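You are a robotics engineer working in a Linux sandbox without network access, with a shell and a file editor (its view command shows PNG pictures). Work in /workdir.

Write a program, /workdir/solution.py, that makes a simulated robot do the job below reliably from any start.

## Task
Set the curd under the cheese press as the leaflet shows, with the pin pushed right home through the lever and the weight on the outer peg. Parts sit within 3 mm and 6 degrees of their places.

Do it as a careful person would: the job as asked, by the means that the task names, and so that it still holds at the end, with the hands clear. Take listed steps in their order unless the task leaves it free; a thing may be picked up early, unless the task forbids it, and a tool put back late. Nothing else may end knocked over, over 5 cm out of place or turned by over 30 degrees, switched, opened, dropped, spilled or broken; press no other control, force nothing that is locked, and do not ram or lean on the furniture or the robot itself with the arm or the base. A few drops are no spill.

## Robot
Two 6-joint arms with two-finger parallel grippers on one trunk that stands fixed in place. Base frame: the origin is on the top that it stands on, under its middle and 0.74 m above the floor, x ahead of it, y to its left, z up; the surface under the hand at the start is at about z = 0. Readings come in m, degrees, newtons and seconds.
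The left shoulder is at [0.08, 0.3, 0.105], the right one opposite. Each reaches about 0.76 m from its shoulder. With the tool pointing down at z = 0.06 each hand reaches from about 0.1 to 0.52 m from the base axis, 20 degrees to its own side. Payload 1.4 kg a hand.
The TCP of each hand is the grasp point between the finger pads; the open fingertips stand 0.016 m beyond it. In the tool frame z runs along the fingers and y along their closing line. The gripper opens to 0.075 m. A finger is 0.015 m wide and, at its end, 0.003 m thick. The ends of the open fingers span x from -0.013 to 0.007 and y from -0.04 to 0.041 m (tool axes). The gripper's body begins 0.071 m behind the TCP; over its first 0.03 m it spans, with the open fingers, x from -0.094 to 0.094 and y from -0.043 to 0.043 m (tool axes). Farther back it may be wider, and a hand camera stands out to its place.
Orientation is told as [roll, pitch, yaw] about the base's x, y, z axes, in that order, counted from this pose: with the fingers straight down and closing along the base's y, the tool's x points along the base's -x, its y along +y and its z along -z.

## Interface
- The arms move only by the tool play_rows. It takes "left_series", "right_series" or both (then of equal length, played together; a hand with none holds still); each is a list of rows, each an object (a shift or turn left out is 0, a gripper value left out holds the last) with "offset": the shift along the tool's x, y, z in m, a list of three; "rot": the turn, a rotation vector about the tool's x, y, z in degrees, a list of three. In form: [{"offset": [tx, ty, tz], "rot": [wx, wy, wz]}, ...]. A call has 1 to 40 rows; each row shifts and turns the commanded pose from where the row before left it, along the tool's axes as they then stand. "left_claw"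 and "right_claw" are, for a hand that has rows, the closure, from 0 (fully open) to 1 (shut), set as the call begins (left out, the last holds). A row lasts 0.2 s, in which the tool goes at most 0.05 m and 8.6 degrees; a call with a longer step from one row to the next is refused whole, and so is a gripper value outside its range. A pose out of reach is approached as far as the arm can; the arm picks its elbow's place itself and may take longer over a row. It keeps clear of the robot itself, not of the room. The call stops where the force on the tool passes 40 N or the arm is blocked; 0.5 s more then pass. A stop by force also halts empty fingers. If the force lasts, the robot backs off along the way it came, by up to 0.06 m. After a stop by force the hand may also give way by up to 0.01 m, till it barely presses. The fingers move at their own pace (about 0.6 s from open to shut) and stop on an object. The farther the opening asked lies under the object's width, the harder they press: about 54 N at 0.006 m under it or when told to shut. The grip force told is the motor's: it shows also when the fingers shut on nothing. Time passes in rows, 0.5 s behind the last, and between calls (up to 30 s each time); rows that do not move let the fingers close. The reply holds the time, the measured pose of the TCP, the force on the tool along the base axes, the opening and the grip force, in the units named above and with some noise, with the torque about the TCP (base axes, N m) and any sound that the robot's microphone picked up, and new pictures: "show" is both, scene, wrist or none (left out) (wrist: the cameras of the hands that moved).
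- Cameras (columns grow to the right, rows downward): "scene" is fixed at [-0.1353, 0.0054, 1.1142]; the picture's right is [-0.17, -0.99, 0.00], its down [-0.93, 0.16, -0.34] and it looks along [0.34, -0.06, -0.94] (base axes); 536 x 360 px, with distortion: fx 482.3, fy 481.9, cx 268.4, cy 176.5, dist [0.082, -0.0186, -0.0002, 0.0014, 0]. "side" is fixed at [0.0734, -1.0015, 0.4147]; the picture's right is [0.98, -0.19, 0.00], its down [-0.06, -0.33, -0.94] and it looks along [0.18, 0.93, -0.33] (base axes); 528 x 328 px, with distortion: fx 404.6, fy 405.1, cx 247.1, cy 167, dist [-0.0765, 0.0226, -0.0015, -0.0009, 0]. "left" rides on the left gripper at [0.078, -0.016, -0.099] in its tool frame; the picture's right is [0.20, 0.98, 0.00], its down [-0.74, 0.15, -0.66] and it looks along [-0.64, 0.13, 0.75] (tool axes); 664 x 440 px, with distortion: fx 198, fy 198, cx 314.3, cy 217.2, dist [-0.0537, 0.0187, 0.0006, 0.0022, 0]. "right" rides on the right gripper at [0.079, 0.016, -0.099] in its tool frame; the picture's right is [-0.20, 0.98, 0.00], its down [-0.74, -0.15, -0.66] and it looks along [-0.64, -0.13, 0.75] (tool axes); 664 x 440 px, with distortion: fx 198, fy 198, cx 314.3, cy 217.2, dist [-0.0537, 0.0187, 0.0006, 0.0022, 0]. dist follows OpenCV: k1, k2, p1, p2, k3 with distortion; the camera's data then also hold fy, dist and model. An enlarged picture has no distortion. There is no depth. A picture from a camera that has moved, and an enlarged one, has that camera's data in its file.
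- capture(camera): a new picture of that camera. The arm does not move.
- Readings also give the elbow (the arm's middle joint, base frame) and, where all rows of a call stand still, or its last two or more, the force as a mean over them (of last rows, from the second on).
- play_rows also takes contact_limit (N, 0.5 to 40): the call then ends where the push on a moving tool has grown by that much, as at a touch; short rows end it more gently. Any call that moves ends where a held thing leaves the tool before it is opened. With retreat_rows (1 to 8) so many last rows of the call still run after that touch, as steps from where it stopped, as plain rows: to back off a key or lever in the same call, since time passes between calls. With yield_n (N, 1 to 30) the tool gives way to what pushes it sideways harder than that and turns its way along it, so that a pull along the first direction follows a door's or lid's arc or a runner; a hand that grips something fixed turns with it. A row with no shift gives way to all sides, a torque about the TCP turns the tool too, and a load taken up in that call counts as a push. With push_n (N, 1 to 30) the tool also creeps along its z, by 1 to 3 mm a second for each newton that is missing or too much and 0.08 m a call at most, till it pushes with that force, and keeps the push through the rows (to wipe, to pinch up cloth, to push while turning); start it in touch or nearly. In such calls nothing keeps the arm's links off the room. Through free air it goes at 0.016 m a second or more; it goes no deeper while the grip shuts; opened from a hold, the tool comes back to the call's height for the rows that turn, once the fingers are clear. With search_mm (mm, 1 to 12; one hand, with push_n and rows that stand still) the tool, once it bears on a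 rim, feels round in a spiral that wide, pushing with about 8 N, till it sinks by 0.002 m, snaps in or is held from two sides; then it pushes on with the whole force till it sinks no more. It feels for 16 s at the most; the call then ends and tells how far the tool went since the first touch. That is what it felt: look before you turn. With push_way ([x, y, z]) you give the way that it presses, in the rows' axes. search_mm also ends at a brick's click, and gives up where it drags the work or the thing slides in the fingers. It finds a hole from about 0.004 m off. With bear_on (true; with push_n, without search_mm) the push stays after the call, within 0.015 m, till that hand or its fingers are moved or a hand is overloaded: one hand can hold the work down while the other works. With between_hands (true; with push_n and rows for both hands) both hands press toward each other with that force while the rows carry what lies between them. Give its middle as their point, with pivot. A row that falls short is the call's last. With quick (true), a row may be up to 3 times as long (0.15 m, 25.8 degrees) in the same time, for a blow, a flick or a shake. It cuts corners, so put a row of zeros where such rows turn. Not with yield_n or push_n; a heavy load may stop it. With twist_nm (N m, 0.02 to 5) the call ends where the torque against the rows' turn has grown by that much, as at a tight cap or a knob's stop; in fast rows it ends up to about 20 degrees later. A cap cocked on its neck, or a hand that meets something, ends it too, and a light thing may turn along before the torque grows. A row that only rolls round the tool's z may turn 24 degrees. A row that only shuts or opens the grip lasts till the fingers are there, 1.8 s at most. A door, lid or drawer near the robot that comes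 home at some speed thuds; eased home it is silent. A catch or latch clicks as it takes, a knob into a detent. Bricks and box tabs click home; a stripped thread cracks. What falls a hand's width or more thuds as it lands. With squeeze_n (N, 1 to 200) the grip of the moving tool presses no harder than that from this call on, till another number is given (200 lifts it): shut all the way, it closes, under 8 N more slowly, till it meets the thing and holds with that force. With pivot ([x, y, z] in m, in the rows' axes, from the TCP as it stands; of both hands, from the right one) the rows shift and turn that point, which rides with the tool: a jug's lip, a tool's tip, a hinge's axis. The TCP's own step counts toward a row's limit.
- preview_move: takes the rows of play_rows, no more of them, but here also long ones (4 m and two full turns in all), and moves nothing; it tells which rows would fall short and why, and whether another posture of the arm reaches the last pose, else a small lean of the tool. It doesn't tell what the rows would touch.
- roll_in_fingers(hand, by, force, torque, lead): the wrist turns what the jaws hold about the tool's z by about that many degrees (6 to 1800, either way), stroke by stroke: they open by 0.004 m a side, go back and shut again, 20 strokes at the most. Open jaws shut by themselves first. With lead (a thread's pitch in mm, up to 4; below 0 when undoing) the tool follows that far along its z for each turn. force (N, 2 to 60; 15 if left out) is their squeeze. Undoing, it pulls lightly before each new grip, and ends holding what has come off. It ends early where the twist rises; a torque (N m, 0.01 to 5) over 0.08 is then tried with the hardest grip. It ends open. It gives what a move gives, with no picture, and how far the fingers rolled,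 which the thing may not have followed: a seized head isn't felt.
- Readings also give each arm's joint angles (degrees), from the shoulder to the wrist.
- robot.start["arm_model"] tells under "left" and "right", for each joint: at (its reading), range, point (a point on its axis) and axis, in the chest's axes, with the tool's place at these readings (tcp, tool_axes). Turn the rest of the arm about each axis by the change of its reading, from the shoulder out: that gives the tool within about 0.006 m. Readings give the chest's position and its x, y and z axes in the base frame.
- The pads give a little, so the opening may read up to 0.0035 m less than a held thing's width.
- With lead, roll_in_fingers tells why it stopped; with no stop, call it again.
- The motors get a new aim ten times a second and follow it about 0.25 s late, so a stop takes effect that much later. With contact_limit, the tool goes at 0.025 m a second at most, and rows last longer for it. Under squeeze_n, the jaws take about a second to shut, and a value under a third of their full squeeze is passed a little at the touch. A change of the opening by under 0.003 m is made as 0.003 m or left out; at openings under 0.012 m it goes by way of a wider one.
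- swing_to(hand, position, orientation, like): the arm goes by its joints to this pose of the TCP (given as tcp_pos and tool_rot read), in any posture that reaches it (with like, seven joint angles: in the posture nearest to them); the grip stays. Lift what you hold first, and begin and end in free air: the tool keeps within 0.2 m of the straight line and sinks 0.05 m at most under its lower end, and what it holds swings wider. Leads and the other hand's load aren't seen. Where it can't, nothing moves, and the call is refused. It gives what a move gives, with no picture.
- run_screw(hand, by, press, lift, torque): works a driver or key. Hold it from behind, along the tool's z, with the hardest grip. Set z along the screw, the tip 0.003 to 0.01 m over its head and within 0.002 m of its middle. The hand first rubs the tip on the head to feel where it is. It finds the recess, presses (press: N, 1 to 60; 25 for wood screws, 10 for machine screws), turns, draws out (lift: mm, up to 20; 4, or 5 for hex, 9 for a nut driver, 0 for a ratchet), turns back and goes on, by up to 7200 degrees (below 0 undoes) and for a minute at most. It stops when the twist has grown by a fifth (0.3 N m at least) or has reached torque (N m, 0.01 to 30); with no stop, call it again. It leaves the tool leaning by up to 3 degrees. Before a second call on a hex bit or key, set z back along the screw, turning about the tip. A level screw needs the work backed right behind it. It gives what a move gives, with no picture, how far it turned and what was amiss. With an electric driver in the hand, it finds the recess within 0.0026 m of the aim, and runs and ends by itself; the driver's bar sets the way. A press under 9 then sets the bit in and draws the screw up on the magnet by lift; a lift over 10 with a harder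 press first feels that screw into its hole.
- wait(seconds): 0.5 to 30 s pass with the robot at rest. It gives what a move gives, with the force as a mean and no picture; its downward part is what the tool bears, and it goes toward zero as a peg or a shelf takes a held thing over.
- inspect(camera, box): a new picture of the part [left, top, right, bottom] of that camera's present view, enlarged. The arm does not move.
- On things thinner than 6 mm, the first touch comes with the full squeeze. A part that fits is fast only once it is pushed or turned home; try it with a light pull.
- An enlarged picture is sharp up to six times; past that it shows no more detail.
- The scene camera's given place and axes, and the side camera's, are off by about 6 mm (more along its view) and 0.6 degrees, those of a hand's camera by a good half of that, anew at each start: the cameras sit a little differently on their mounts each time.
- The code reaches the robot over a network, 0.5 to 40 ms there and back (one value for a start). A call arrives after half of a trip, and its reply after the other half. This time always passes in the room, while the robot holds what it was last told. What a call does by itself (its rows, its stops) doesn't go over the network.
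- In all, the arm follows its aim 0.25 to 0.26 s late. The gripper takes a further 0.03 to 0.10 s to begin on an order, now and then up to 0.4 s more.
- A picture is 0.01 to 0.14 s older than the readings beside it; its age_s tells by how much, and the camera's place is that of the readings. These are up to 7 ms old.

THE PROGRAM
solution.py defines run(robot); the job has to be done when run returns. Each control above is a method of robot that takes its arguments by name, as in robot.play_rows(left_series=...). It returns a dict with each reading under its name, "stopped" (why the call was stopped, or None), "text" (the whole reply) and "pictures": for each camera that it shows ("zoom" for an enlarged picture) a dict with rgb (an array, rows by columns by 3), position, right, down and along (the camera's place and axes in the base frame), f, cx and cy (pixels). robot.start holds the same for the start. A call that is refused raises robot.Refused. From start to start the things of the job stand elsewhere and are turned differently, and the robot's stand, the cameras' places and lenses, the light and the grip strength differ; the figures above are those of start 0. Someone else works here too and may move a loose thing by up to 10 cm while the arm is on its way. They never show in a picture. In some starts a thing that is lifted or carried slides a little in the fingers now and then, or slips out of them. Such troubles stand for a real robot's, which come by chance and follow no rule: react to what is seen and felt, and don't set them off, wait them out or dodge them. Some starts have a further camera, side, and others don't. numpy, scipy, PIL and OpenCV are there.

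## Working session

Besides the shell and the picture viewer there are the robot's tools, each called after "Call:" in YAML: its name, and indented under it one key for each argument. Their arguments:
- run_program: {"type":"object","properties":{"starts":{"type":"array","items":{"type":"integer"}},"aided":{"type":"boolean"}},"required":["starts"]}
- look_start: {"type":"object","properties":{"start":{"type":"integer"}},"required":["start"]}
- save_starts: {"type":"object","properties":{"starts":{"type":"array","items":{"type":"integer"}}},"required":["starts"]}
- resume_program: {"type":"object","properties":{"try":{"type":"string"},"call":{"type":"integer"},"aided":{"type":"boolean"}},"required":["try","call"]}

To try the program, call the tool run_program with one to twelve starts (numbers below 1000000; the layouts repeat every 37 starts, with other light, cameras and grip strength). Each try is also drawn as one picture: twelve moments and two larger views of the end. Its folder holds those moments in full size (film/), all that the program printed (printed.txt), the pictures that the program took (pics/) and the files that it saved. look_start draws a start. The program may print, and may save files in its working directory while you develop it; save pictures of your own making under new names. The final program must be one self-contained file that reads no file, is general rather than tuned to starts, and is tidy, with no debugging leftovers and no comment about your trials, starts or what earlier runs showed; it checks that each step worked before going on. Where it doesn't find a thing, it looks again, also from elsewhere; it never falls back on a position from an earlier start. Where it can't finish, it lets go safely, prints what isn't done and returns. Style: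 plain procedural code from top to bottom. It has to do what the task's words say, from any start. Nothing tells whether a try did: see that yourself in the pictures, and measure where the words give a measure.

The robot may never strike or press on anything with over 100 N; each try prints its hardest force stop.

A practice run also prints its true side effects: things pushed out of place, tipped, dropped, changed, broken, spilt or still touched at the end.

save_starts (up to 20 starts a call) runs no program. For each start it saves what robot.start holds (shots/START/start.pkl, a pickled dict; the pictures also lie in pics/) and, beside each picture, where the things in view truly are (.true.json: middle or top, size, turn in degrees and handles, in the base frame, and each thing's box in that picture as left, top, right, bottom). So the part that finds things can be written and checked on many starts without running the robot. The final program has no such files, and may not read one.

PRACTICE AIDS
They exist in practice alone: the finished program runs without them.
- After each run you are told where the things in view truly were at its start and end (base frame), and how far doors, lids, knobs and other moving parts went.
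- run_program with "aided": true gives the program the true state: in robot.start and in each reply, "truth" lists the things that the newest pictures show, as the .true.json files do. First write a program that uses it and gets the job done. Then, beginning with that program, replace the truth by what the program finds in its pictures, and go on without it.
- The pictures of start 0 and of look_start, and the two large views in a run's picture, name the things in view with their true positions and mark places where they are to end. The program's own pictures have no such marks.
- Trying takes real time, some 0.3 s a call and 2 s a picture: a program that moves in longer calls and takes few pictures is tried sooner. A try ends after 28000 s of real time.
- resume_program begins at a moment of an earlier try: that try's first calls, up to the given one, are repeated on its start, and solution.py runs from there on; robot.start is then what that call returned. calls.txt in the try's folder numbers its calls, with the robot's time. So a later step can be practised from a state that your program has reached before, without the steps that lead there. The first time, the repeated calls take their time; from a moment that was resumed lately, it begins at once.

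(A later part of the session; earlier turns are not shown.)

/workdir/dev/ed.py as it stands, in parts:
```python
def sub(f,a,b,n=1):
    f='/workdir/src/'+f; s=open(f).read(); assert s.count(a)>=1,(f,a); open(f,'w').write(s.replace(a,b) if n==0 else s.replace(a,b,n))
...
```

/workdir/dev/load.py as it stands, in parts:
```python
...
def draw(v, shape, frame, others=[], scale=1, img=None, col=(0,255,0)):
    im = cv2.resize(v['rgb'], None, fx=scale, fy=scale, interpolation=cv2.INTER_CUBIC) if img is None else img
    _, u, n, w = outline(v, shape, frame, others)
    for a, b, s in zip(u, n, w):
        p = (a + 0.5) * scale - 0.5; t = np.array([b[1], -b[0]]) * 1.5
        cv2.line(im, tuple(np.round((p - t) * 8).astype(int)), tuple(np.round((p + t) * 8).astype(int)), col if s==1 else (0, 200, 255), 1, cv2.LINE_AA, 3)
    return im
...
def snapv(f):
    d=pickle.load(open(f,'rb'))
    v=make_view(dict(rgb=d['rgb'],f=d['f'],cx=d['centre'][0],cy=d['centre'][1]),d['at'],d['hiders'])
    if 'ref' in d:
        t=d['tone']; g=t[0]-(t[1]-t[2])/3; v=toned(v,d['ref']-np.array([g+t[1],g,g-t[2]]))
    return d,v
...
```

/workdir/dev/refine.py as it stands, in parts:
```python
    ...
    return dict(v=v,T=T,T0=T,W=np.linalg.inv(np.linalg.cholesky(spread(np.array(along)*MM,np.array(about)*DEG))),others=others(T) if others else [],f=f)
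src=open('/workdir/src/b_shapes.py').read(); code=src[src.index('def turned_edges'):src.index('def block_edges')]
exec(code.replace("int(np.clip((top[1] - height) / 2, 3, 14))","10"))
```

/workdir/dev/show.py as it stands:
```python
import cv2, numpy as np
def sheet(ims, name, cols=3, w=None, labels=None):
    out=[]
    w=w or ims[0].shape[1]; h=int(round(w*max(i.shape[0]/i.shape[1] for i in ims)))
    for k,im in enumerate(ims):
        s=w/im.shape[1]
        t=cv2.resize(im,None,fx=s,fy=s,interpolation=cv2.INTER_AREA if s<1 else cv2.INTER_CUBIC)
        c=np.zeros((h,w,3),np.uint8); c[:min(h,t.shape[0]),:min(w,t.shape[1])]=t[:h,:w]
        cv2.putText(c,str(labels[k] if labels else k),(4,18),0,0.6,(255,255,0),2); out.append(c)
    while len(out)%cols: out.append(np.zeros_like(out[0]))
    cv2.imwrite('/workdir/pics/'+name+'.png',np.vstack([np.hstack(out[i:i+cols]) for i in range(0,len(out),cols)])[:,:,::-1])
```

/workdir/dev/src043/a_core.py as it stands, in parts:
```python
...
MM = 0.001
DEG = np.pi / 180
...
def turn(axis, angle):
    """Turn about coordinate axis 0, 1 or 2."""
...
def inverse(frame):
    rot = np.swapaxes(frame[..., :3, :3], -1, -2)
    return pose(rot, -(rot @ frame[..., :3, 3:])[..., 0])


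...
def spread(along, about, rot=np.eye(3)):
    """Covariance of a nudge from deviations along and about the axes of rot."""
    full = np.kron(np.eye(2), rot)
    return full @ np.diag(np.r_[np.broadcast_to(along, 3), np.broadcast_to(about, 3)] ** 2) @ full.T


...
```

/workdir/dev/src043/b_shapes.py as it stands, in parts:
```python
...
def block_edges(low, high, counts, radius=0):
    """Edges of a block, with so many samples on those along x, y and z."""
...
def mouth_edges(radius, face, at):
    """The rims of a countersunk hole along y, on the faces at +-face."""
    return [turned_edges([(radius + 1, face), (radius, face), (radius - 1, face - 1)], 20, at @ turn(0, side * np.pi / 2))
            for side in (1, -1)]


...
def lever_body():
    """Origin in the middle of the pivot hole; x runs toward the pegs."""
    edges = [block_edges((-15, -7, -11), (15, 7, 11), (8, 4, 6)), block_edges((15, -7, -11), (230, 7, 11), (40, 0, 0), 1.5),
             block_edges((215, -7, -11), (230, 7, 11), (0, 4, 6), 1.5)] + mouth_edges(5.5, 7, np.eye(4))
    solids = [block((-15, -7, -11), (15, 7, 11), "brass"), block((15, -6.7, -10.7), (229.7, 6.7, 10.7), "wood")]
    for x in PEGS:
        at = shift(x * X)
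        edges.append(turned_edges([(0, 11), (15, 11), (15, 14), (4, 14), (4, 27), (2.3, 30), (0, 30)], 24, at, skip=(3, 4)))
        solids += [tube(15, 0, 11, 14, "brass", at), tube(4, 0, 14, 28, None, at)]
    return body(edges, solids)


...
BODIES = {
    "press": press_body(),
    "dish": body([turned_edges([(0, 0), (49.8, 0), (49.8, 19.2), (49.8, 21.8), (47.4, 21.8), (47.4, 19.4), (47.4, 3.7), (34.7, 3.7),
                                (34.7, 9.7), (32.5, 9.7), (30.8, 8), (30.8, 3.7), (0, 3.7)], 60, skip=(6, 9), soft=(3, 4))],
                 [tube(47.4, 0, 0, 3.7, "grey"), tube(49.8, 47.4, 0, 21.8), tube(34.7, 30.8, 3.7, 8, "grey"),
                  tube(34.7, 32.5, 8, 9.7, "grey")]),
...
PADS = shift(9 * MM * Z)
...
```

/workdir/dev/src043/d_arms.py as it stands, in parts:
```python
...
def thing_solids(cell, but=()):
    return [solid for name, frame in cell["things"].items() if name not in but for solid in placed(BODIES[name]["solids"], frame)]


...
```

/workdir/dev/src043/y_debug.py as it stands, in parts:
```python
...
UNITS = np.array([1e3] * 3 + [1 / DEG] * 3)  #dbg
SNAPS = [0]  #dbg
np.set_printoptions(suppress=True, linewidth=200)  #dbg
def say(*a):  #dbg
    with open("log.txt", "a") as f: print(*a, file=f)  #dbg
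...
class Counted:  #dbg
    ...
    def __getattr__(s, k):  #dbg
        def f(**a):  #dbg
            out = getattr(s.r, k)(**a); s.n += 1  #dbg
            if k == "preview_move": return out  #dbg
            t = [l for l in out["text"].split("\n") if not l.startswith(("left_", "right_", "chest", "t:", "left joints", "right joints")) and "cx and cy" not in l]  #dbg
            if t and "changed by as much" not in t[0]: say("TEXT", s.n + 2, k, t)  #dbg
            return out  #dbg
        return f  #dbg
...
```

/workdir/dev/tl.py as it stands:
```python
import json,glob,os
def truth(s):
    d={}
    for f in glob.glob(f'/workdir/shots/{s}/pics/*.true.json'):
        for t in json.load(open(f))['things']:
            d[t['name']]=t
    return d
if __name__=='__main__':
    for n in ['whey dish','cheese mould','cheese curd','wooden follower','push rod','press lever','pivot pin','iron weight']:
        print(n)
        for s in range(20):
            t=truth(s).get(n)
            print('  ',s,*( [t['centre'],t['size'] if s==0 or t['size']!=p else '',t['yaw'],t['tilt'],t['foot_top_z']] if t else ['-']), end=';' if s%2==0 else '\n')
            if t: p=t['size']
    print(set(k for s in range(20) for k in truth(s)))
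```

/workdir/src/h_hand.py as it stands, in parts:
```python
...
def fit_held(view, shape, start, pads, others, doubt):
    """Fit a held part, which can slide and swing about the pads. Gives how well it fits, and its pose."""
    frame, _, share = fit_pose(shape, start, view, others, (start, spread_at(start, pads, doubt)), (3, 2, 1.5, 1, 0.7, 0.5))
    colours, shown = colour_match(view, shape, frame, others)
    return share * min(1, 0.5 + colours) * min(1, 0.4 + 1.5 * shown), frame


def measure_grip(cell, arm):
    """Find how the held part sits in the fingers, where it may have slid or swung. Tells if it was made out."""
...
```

Call:
resume_program:
  try: "041_start62"
  call: 272

```text
start 62: the program ran to its end; ended at 600 s after 210 calls; force stops 0; side effects: none; picture: runs/049_start62/film.png
truly, at the start (base frame, m): whey dish middle [0.137, 0.126, 0.011], turned -113.0 degrees; cheese mould middle [0.449, 0.046, 0.035], turned 61.0 degrees; cheese curd middle [0.409, 0.266, 0.028], turned 179.0 degrees; wooden follower middle [0.204, -0.169, 0.018], turned 10.0 degrees; push rod middle [0.339, -0.21, 0.022], turned -144.0 degrees; press lever middle [0.499, -0.367, 0.014], turned -120.0 degrees; pivot pin middle [0.395, -0.134, 0.01], turned -1.0 degrees; iron weight middle [0.363, -0.406, 0.023], turned 176.0 degrees; lever rest middle [0.436, -0.302, 0.007], turned -89.0 degrees; curd slate middle [0.4, 0.204, 0.004], turned -125.0 degrees; pin rest middle [0.45, -0.161, 0.014], turned -120.0 degrees; rod rest middle [0.255, -0.315, 0.01], turned -90.0 degrees; ripening cheese middle [0.65, -0.365, 0.034], turned -90.0 degrees; ripening cheese middle [0.65, -0.44, 0.034], turned -90.0 degrees; ripening slats middle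 [0.65, -0.44, 0.007], turned -90.0 degrees; leaflet middle [0.637, 0.073, 0.133], turned -95.0 degrees
truly, at the end (base frame, m): whey dish middle [0.301, 0.015, 0.031], turned -113.0 degrees; cheese mould middle [0.301, 0.016, 0.059], turned 89.0 degrees; wooden follower middle [0.3, 0.016, 0.09], turned -6.0 degrees; push rod middle [0.3, 0.015, 0.116], turned -99.0 degrees; press lever middle [0.3, -0.003, 0.158], turned -90.0 degrees; pivot pin middle [0.292, 0.105, 0.15], turned -89.0 degrees; iron weight middle [0.301, -0.106, 0.182], turned -124.0 degrees
Trouble: test: put it down again
The curd is under the press.
```

```bash
cd /workdir; r=$(ls -d runs/*_start62 | tail -1); echo $r; grep -v "^\[v\|settle\|^feel" $r/log.txt | sed -n '1,/===== pin/p' | cut -c1-160
```

```text
runs/049_start62
===== lever
choose pin [-inf 4.06] 5.56 right None
choose weight [-inf 5.87] 7.37 right None
choose lever [-inf 3.42] 4.92 right None
checkpoint 272 lever
look lever 0.74 [ 1.  -0.2 -2.7 -0.6  1.1 -0.7] [ 499.6 -367.5   11.6]
plan right 1.56 512 [-12.  37.  78.  60. -17. -71.] vetoes 0
look lever 0.75 [-1.6  2.6  2.4  0.6  0.3  0.5] [ 498.9 -365.4   13.1]
plan right 3.26 513 [ -8.  41.  72.  66.  -8. -69.] vetoes 0
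look lever 0.75 [-0.  -0.9  0.4 -0.2 -0.3 -0.1] [ 498.7 -366.2   13.8]
plan right 3.69 513 [ -8.  41.  72.  66.  -8. -69.] vetoes 0
closed lever 0.0239 [-0.3  0.1  0.9  0.1 -0.  -0.3]
grip lever 0.67 0.69 [-0.2  1.   0.2  0.2 -0.1 -0.3] 0.0239
plan right 2.53 0 [ 77.  -0. 126.   8.  59. -47.] vetoes 0
grip lever 0.71 0.68 [ 0.  -0.2  0.   0.4 -0.1 -0. ] 0.0239
press 0.66 [-1.7  0.2  0.3 -0.   0.1  0.1]
grip lever 0.69 0.68 [ 0.2 -0.   0.   0.4 -0.  -0. ] 0.0239
TROUBLE test: put it down again 
plan right -4.19 207 [ 65.   7. 122.  46. -19. -14.] vetoes 0
grip lever 0.65 0.66 [-0.4  0.2 -0.5 -0.8  1.   0.1] 0.0239
===== lever
choose pin [-inf 4.06] 6.56 right None
choose weight [-inf 5.87] 8.37 right None
choose lever [4.47 4.55] 7.05 right None
checkpoint 316 lever
look lever 0.56 [-3.6  2.  -9.4 -0.7  2.6 -0.4] [132.  -29.9   8.1]
plan right 3.92 292 [ 79.  -8. 135.  33.   3.  -2.] vetoes 0
look lever 0.66 [ 0.  -1.5  4.6 -1.  -0.6 -0.6] [131.  -31.2  14.5]
plan right 4.18 292 [ 80.  -8. 134.  35.   5.  -1.] vetoes 0
look lever 0.69 [ 0.9  0.3 -0.9 -0.3 -2.  -0. ] [131.7 -30.8  13.7]
plan right 4.05 292 [ 82.  -8. 134.  35.   7.  -1.] vetoes 0
closed lever 0.022 [ 0.1 -0.4 -0.   0.1  0.3 -0.4]
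grip lever 0.57 0.64 [-0.7  0.6  4.1  0.7  0.7 -0. ] 0.0211
plan right 2.36 0 [ 79.   4. 155. -68.  59. -88.] vetoes 0
grip lever 0.65 0.74 [ 2.4 -0.  -0.5  0.8  0.4 -0.2] 0.0211
press 0.62 [ 0.6 -0.3 -0.5 -0.  -0.  -0.1]
grip lever 0.74 0.72 [ 0.1  0.2  0.   0.8 -0.  -0.3] 0.0211
grip lever 0.78 0.78 [ 0.1  0.   0.   0.1 -0.2 -0. ] 0.0211
inside lever [-2.9  2.9  0.8]
grip lever 0.66 0.68 [ 0.  -0.1  0.1  0.1  0.1  0.1] 0.0211
inside lever [-0.1  0.5  0.4]
press 0.89 [-0.   0.9  0.3  0.1  0.   0.1]
placed lever True 0.79 [-0.3 -0.5 -0.8 -0.2  0.4  0.5]
seated lever [-0.8  0.6  0.7]
===== pin
```

```bash
cd /workdir/dev; export OMP_NUM_THREADS=1 OPENBLAS_NUM_THREADS=1; cat > t_roll.py <<'E'
from load import *
ims=[]
for f in ['v005_grip_lever','v007_grip_lever']:
    d,v=snapv(f'/workdir/runs/048_start62/{f}.pkl')
    tool=d['tool']; grip=inverse(tool)@d['guess']; others=thing_solids(d,['lever'])
    doubt = spread(np.array([3, 1.5, 3]) * MM, np.array([1, 4, 1]) * DEG, tool[:3, :3])
    for fix in (0,1):
        g=grip@turn(0,-np.arctan(grip[1,1]/grip[1,2])) if fix else grip
        w,fr=fit_held(v,BODIES['lever'],tool@g,tool@PADS,others,doubt); print(f,fix,round(w,2),g[1,:3])
        ims.append(draw(v,BODIES['lever'],fr,others))
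import cv2
cv2.imwrite('/workdir/pics/a.png',cv2.cvtColor(np.vstack([np.hstack(ims[:2]),np.hstack(ims[2:])]),cv2.COLOR_RGB2BGR))
E
python t_roll.py
```

```text
v005_grip_lever 0 0.23 [-0.   -0.38 -0.93]
v005_grip_lever 1 0.37 [-0.  0. -1.]
v007_grip_lever 0 0.61 [ 0.01 -0.38 -0.93]
v007_grip_lever 1 0.66 [ 0.01 -0.   -1.  ]
```

View /workdir/pics/a.png

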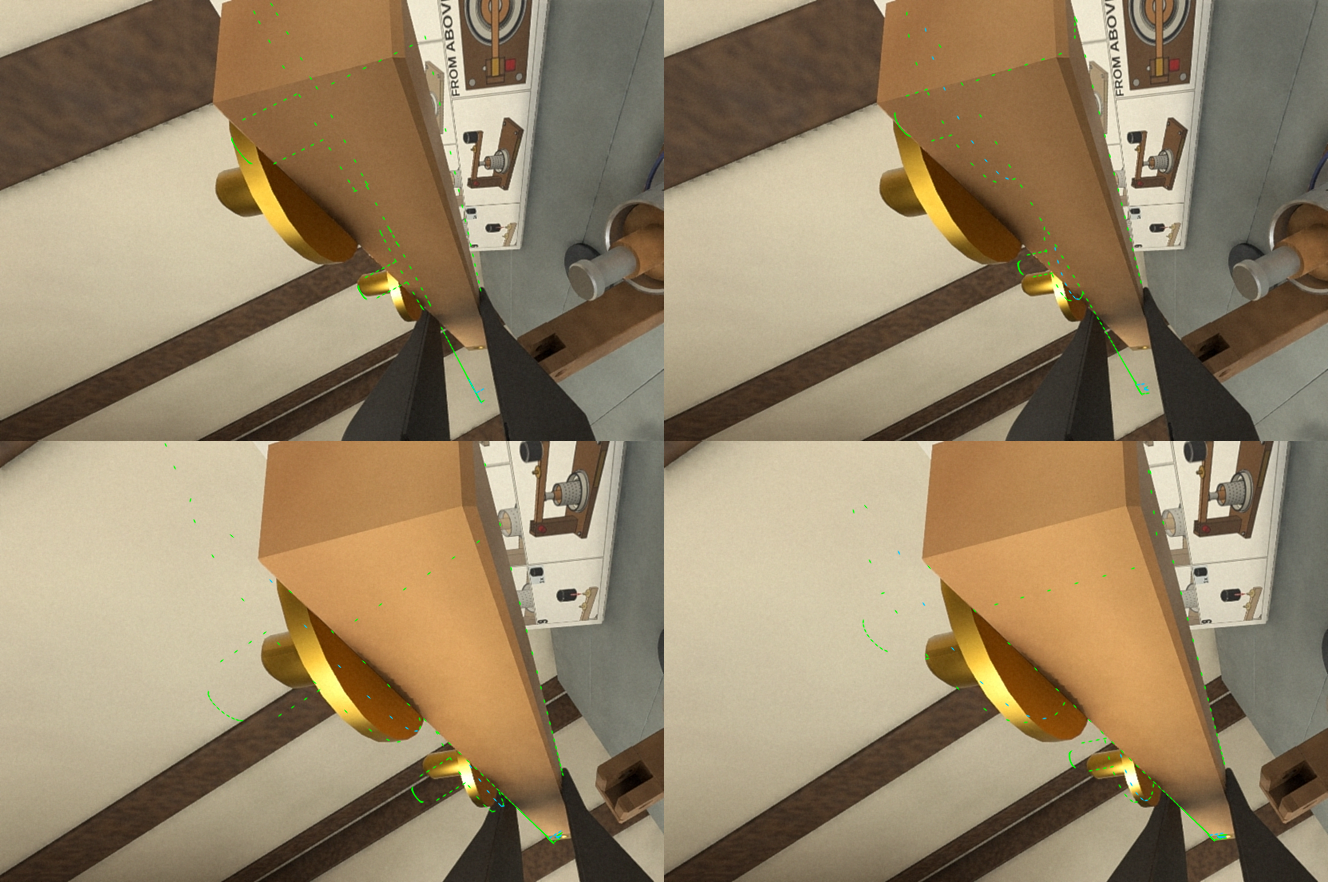

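```bash
cd /workdir/dev; export OMP_NUM_THREADS=1 OPENBLAS_NUM_THREADS=1; cat > t_roll.py <<'E'
from load import *
import load
ims=[]
def redo(a,b,width=None):
    d,v=snapv(a); views=[v,snapv(b)[1]]; last=[]
    load.hand_view=lambda *k:(last.append(views[len(last)]),last[-1])[1]
    load.tool_pose=lambda arm:d['tool']; load.snap=lambda *a,**k:None
    arm=dict(held=d['name'],gap=d['gap'],width=d['width'],grip=inverse(d['tool'])@d['guess'])
    cell=dict(things={k:f for k,f in d['things'].items() if k!=d['name']})
    load.measure_grip(cell,arm)
    return draw(last[-1],BODIES[d['name']],d['tool']@arm['grip'],thing_solids(cell))
R='/workdir/runs/048_start62/'
for a,b in [('v005_grip','v006_gripw'),('v007_grip','v008_gripw'),('v010_grip','v011_gripw'),('v012_grip','v013_gripw')]:
    ims.append(redo(R+a+'_lever.pkl',R+b+'_lever.pkl'))
cv2.imwrite('/workdir/pics/a.png',cv2.cvtColor(np.vstack([np.hstack(ims[:2]),np.hstack(ims[2:])]),cv2.COLOR_RGB2BGR))
E
python t_roll.py
```

```text
grip lever 0.37 0.74 [ 1.9  0.3  1.9 -0.9 17.3  0.6] 0.0214
grip lever 0.66 0.75 [-7.3  0.8  4.9 -0.6 -0.1  0.3] 0.0211
grip lever 0.64 0.71 [-6.5  0.8  4.2 -0.5 -0.2  0.2] 0.0211
grip lever 0.61 0.78 [-6.8  0.7  4.4 -0.3 -0.6  0.4] 0.0211
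```

View /workdir/pics/a.png

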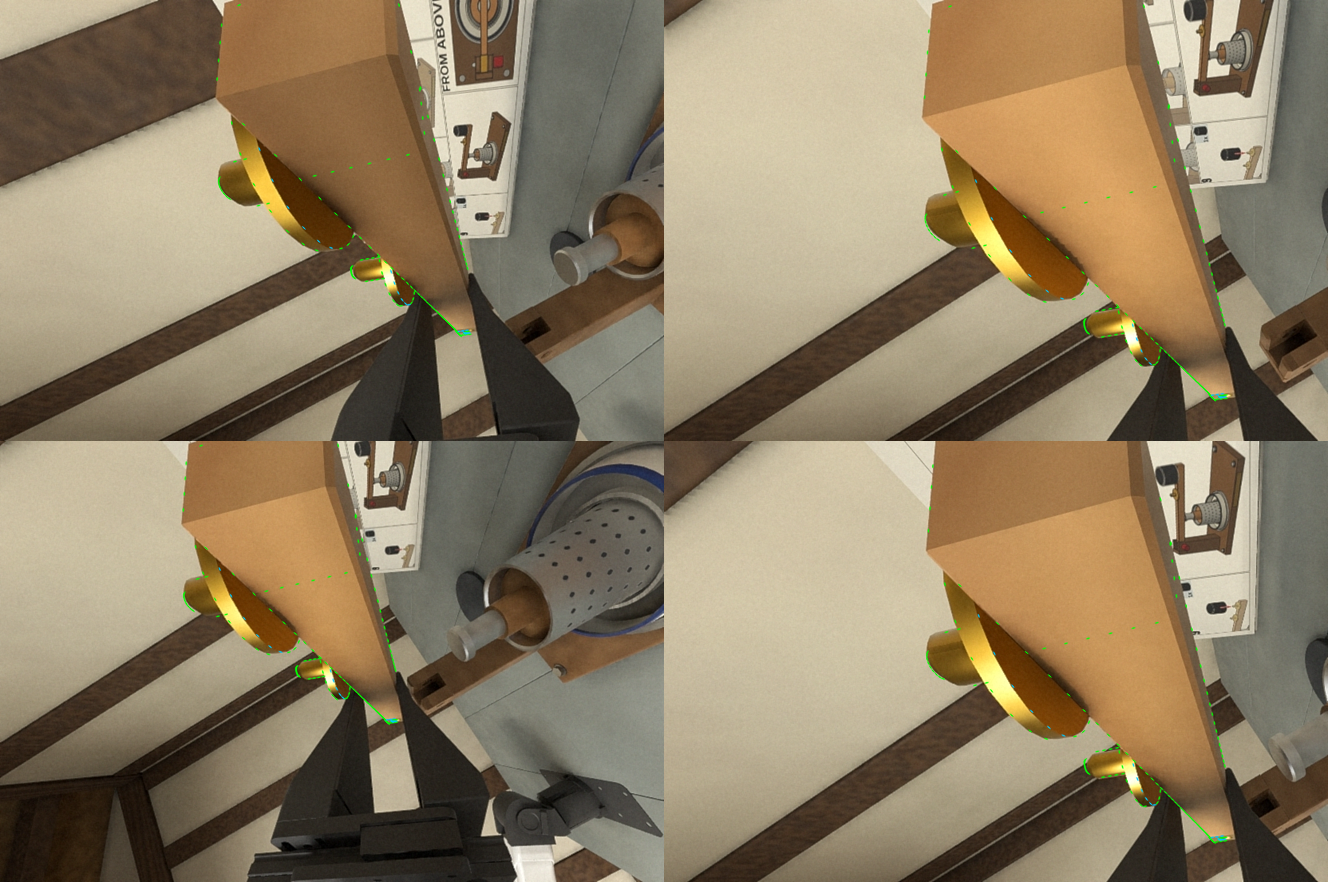

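```bash
cd /workdir/dev; python - <<'E'
from ed import *
sub('b_shapes.py','''    edges = [block_edges((-15, -7, -11), (15, 7, 11), (8, 4, 6)), block_edges((15, -7, -11), (230, 7, 11), (40, 0, 0), 1.5),
             block_edges((215, -7, -11), (230, 7, 11), (0, 4, 6), 1.5)] + mouth_edges(5.5, 7, np.eye(4))
''','''    bar = block_edges((15, -7, -11), (230, 7, 11), (40, 4, 6), 1.5)
    edges = [block_edges((-15, -7, -11), (15, 7, 11), (8, 4, 6)), bar[bar[:, 0] > 18 * MM]] + mouth_edges(5.5, 7, np.eye(4))
''')
E
export OMP_NUM_THREADS=1 OPENBLAS_NUM_THREADS=1; python t_roll.py; cat tl.py | head -20; cat ../runs/041_start65/printed.txt; grep -h "seated curd\|seated mould\|seated dish\|seated follower\|centred" ../runs/041_start65/log.txt; grep -h "placed curd" ../runs/03[0-9]_*/log.txt ../runs/04*/log.txt | awk '{$1="";$2="";print}' | tail -50
```

```text
grip lever 0.36 0.77 [ 2.2  0.1  2.  -0.5 17.7  0.7] 0.0214
grip lever 0.71 0.8 [-7.3  0.8  5.  -0.6 -0.1  0.3] 0.0211
grip lever 0.69 0.78 [-6.5  0.8  4.3 -0.5 -0.2  0.2] 0.0211
grip lever 0.63 0.82 [-6.8  0.7  4.4 -0.3 -0.6  0.4] 0.0211
import json,glob,os
def truth(s):
    d={}
    for f in glob.glob(f'/workdir/shots/{s}/pics/*.true.json'):
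        for t in json.load(open(f))['things']:
            d[t['name']]=t
    return d
if __name__=='__main__':
    for n in ['whey dish','cheese mould','cheese curd','wooden follower','push rod','press lever','pivot pin','iron weight']:
        print(n)
        for s in range(20):
            t=truth(s).get(n)
            print('  ',s,*( [t['centre'],t['size'] if s==0 or t['size']!=p else '',t['yaw'],t['tilt'],t['foot_top_z']] if t else ['-']), end=';' if s%2==0 else '\n')
            if t: p=t['size']
    print(set(k for s in range(20) for k in truth(s)))
The curd is under the press.
centred [ 0.3 -0.1] [-4.2  4.9 -1.5]
seated dish [-0.2  1.4  0.2]
centred [-0.3 -0.1] [-2.7  5.4 -1.1]
seated mould [0.6 1.4 0.3]
centred [-0.3 -0.5] [ 1.5  1.3 -0.6]
seated curd [0.4 1.8 0.3]
centred [-0.4  0.2] [4.3 4.9 4.2]
seated follower [0.6 1.5 0.2]
centred [0.6 0.3] [ 0.9  0.1 -0.4]
  True 0.91 [ 2.6 -0.9 0.4 0. 0.3 -0. ]
  True 0.58 [2.1 0.7 0.1 0.1 0.1 0. ]
  True 0.85 [ 2.6 -0.7 0.2 -0.2 0.4 -0.1]
  True 0.9 [ 2.7 -0.4 0.2 0.4 0.5 0. ]
  True 0.87 [ 2.8 -0.6 0.2 0.1 0.4 -0. ]
  True 0.89 [ 2.4 -0.8 0.2 -0.1 0.4 -0. ]
  False 0.25 [ 2.1 0.2 -0. -0.1 0.1 0. ]
  False 0.16 [-0.9 -1.9 -0. -0. 0.1 0. ]
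  True 0.88 [1.2 2.2 0.4 0. 0.1 0. ]
  True 0.96 [ 1.9 2. -0.1 -0. -0. 0. ]
  False 0.18 [-2.1 -1.8 -0. 0.2 0.2 0. ]
  False 0.07 [-0.1 -1. 0. -0. -0.1 0. ]
  False 0.09 [-0.1 -1.1 0. 0. -0.1 0. ]
  False 0.15 [ 0.1 -2.1 -0. 0. 0.1 -0. ]
  False 0.18 [-1.3 0.1 -0. 0.4 -0.1 0. ]
  True 0.88 [ 1.3 -1.4 0.2 0.2 0.1 -0. ]
  True 0.96 [ 1. 0.8 -0.3 -0.2 -0. -0. ]
  True 0.9 [ 1.6 -0.9 -0.1 0.1 -0.2 0. ]
  False 0.44 [-0.2 -1.6 -0. 0.2 -0.2 -0. ]
  False 0.07 [-2. -0. 0.1 0. 0. -0. ]
  True 0.93 [ 0.3 1.4 0.2 -0.1 -0.2 0. ]
  True 0.94 [-1.4 1.6 0.4 0.3 -0.2 -0. ]
  True 0.92 [ 0.7 0.3 0.2 -0.2 -0.2 -0.1]
  True 0.92 [-0.1 2. 0.4 0.1 0.1 0. ]
  True 0.97 [-0.4 2.1 0.2 0.1 0.2 -0. ]
  True 0.67 [-1.7 1.6 0.1 -0.3 0.3 -0. ]
  True 0.75 [-1.9 2.5 0.7 0.3 0.1 0. ]
  False 0.09 [ 0.1 -0.9 -0. -0. 0. -0. ]
  False 0.09 [ 0.9 2. -0. 0. -0.1 0. ]
  True 0.92 [ 0.3 1.5 0.2 -0.4 0.3 0. ]
  True 0.9 [ 0.1 0.2 0.1 -0.3 0. -0. ]
  True 0.93 [-0. 2.7 -0.3 -0.5 0. 0. ]
  True 0.98 [ 0.4 1.2 0.1 0.2 -0.1 -0. ]
  True 0.96 [-0.3 1.2 -0.3 -0.1 -0.2 -0. ]
  True 0.94 [-0. 0.9 0. -0.3 0.1 -0. ]
  True 0.93 [-1.5 1.3 0.3 -0.1 -0.2 -0. ]
  True 0.87 [-2.2 0.7 -0.2 0.1 -0.3 0. ]
  True 0.64 [ 1. 2.1 0.1 -0.1 0.1 0. ]
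  True 0.83 [-1.4 1.9 0.2 0.2 -0.5 -0. ]
  True 0.92 [-1.1 0.9 -0. 0.1 -0.1 -0. ]
  True 0.91 [-0.8 1.6 -0.3 0.1 0.1 -0. ]
  True 0.85 [ 1.2 2.3 0.1 -0.2 0.1 -0. ]
  True 0.89 [-0.5 0.7 -0.2 0.3 0.3 0. ]
  True 0.94 [-2.5 1.8 0.5 -0. 0.2 0. ]
  True 0.63 [-2.9 1.2 0.5 -0.2 -0.6 0. ]
  True 0.78 [ 0.4 -2.4 -0. 0.3 -0.4 0. ]
  True 0.92 [-1.5 2. -0. 0.1 0.3 -0. ]
  True 0.86 [-0.9 1.6 0.4 0. 0.3 0. ]
  True 0.92 [ 0.1 1.2 -0.1 -0.2 0.3 0. ]
  True 0.86 [-1.1 0.1 -0. 0.2 0.1 0. ]
```

```bash
cd /workdir; f=$(ls shots/3/pics/*scene*.true.json); python -c "
import json;d=json.load(open('$f'));print({k:v for k,v in d.items() if k!='things'});print(d['things'][0]);print(d['things'][2])"; grep -l "placed curd False" runs/03[0-9]_*/log.txt runs/04*/log.txt; ls runs | cut -c1-3 | uniq -c | tail -22
```

```text
{'time_s': 0.0}
{'name': 'whey dish', 'centre': [0.412, 0.277, 0.011], 'size': [0.1, 0.1, 0.022], 'yaw': -5.0, 'tilt': 0, 'foot_top_z': [0.0, 0.022], 'box': [179, 109, 213, 142]}
{'name': 'cheese curd', 'centre': [0.132, 0.15, 0.024], 'size': [0.051, 0.051, 0.048], 'yaw': -3.0, 'tilt': 0, 'foot_top_z': [0.0, 0.048], 'box': [231, 205, 250, 225]}
runs/035_start83/log.txt
runs/035_start84/log.txt
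runs/035_start88/log.txt
runs/036_start91/log.txt
      1 027
      1 028
      1 029
      1 030
      1 031
     12 032
     12 033
      6 034
      8 035
      6 036
     12 037
     12 038
      4 039
      4 041
      1 042
      1 043
      1 044
      1 045
      1 046
      1 047
      1 048
      1 049
```

```bash
cd /workdir/dev; python - <<'E'
from ed import *
sub('y_debug.py','''            if k == "preview_move": return out  #dbg
''','''            if k == "preview_move": return out  #dbg
            for t in out.get("truth") or []:  #dbg
                if isinstance(t, dict) and TRUE.get(t["name"]) != t["centre"]: TRUE[t["name"]] = t["centre"]; say("TRUE", t["name"], np.round(np.array(t["centre"]) * 1000).astype(int).tolist(), t.get("tilt"))  #dbg
''')
sub('y_debug.py','SNAPS = [0]  #dbg','SNAPS = [0]; TRUE = {}  #dbg')
E
cd ..; dev/go.sh
```

```text
(no output)
```

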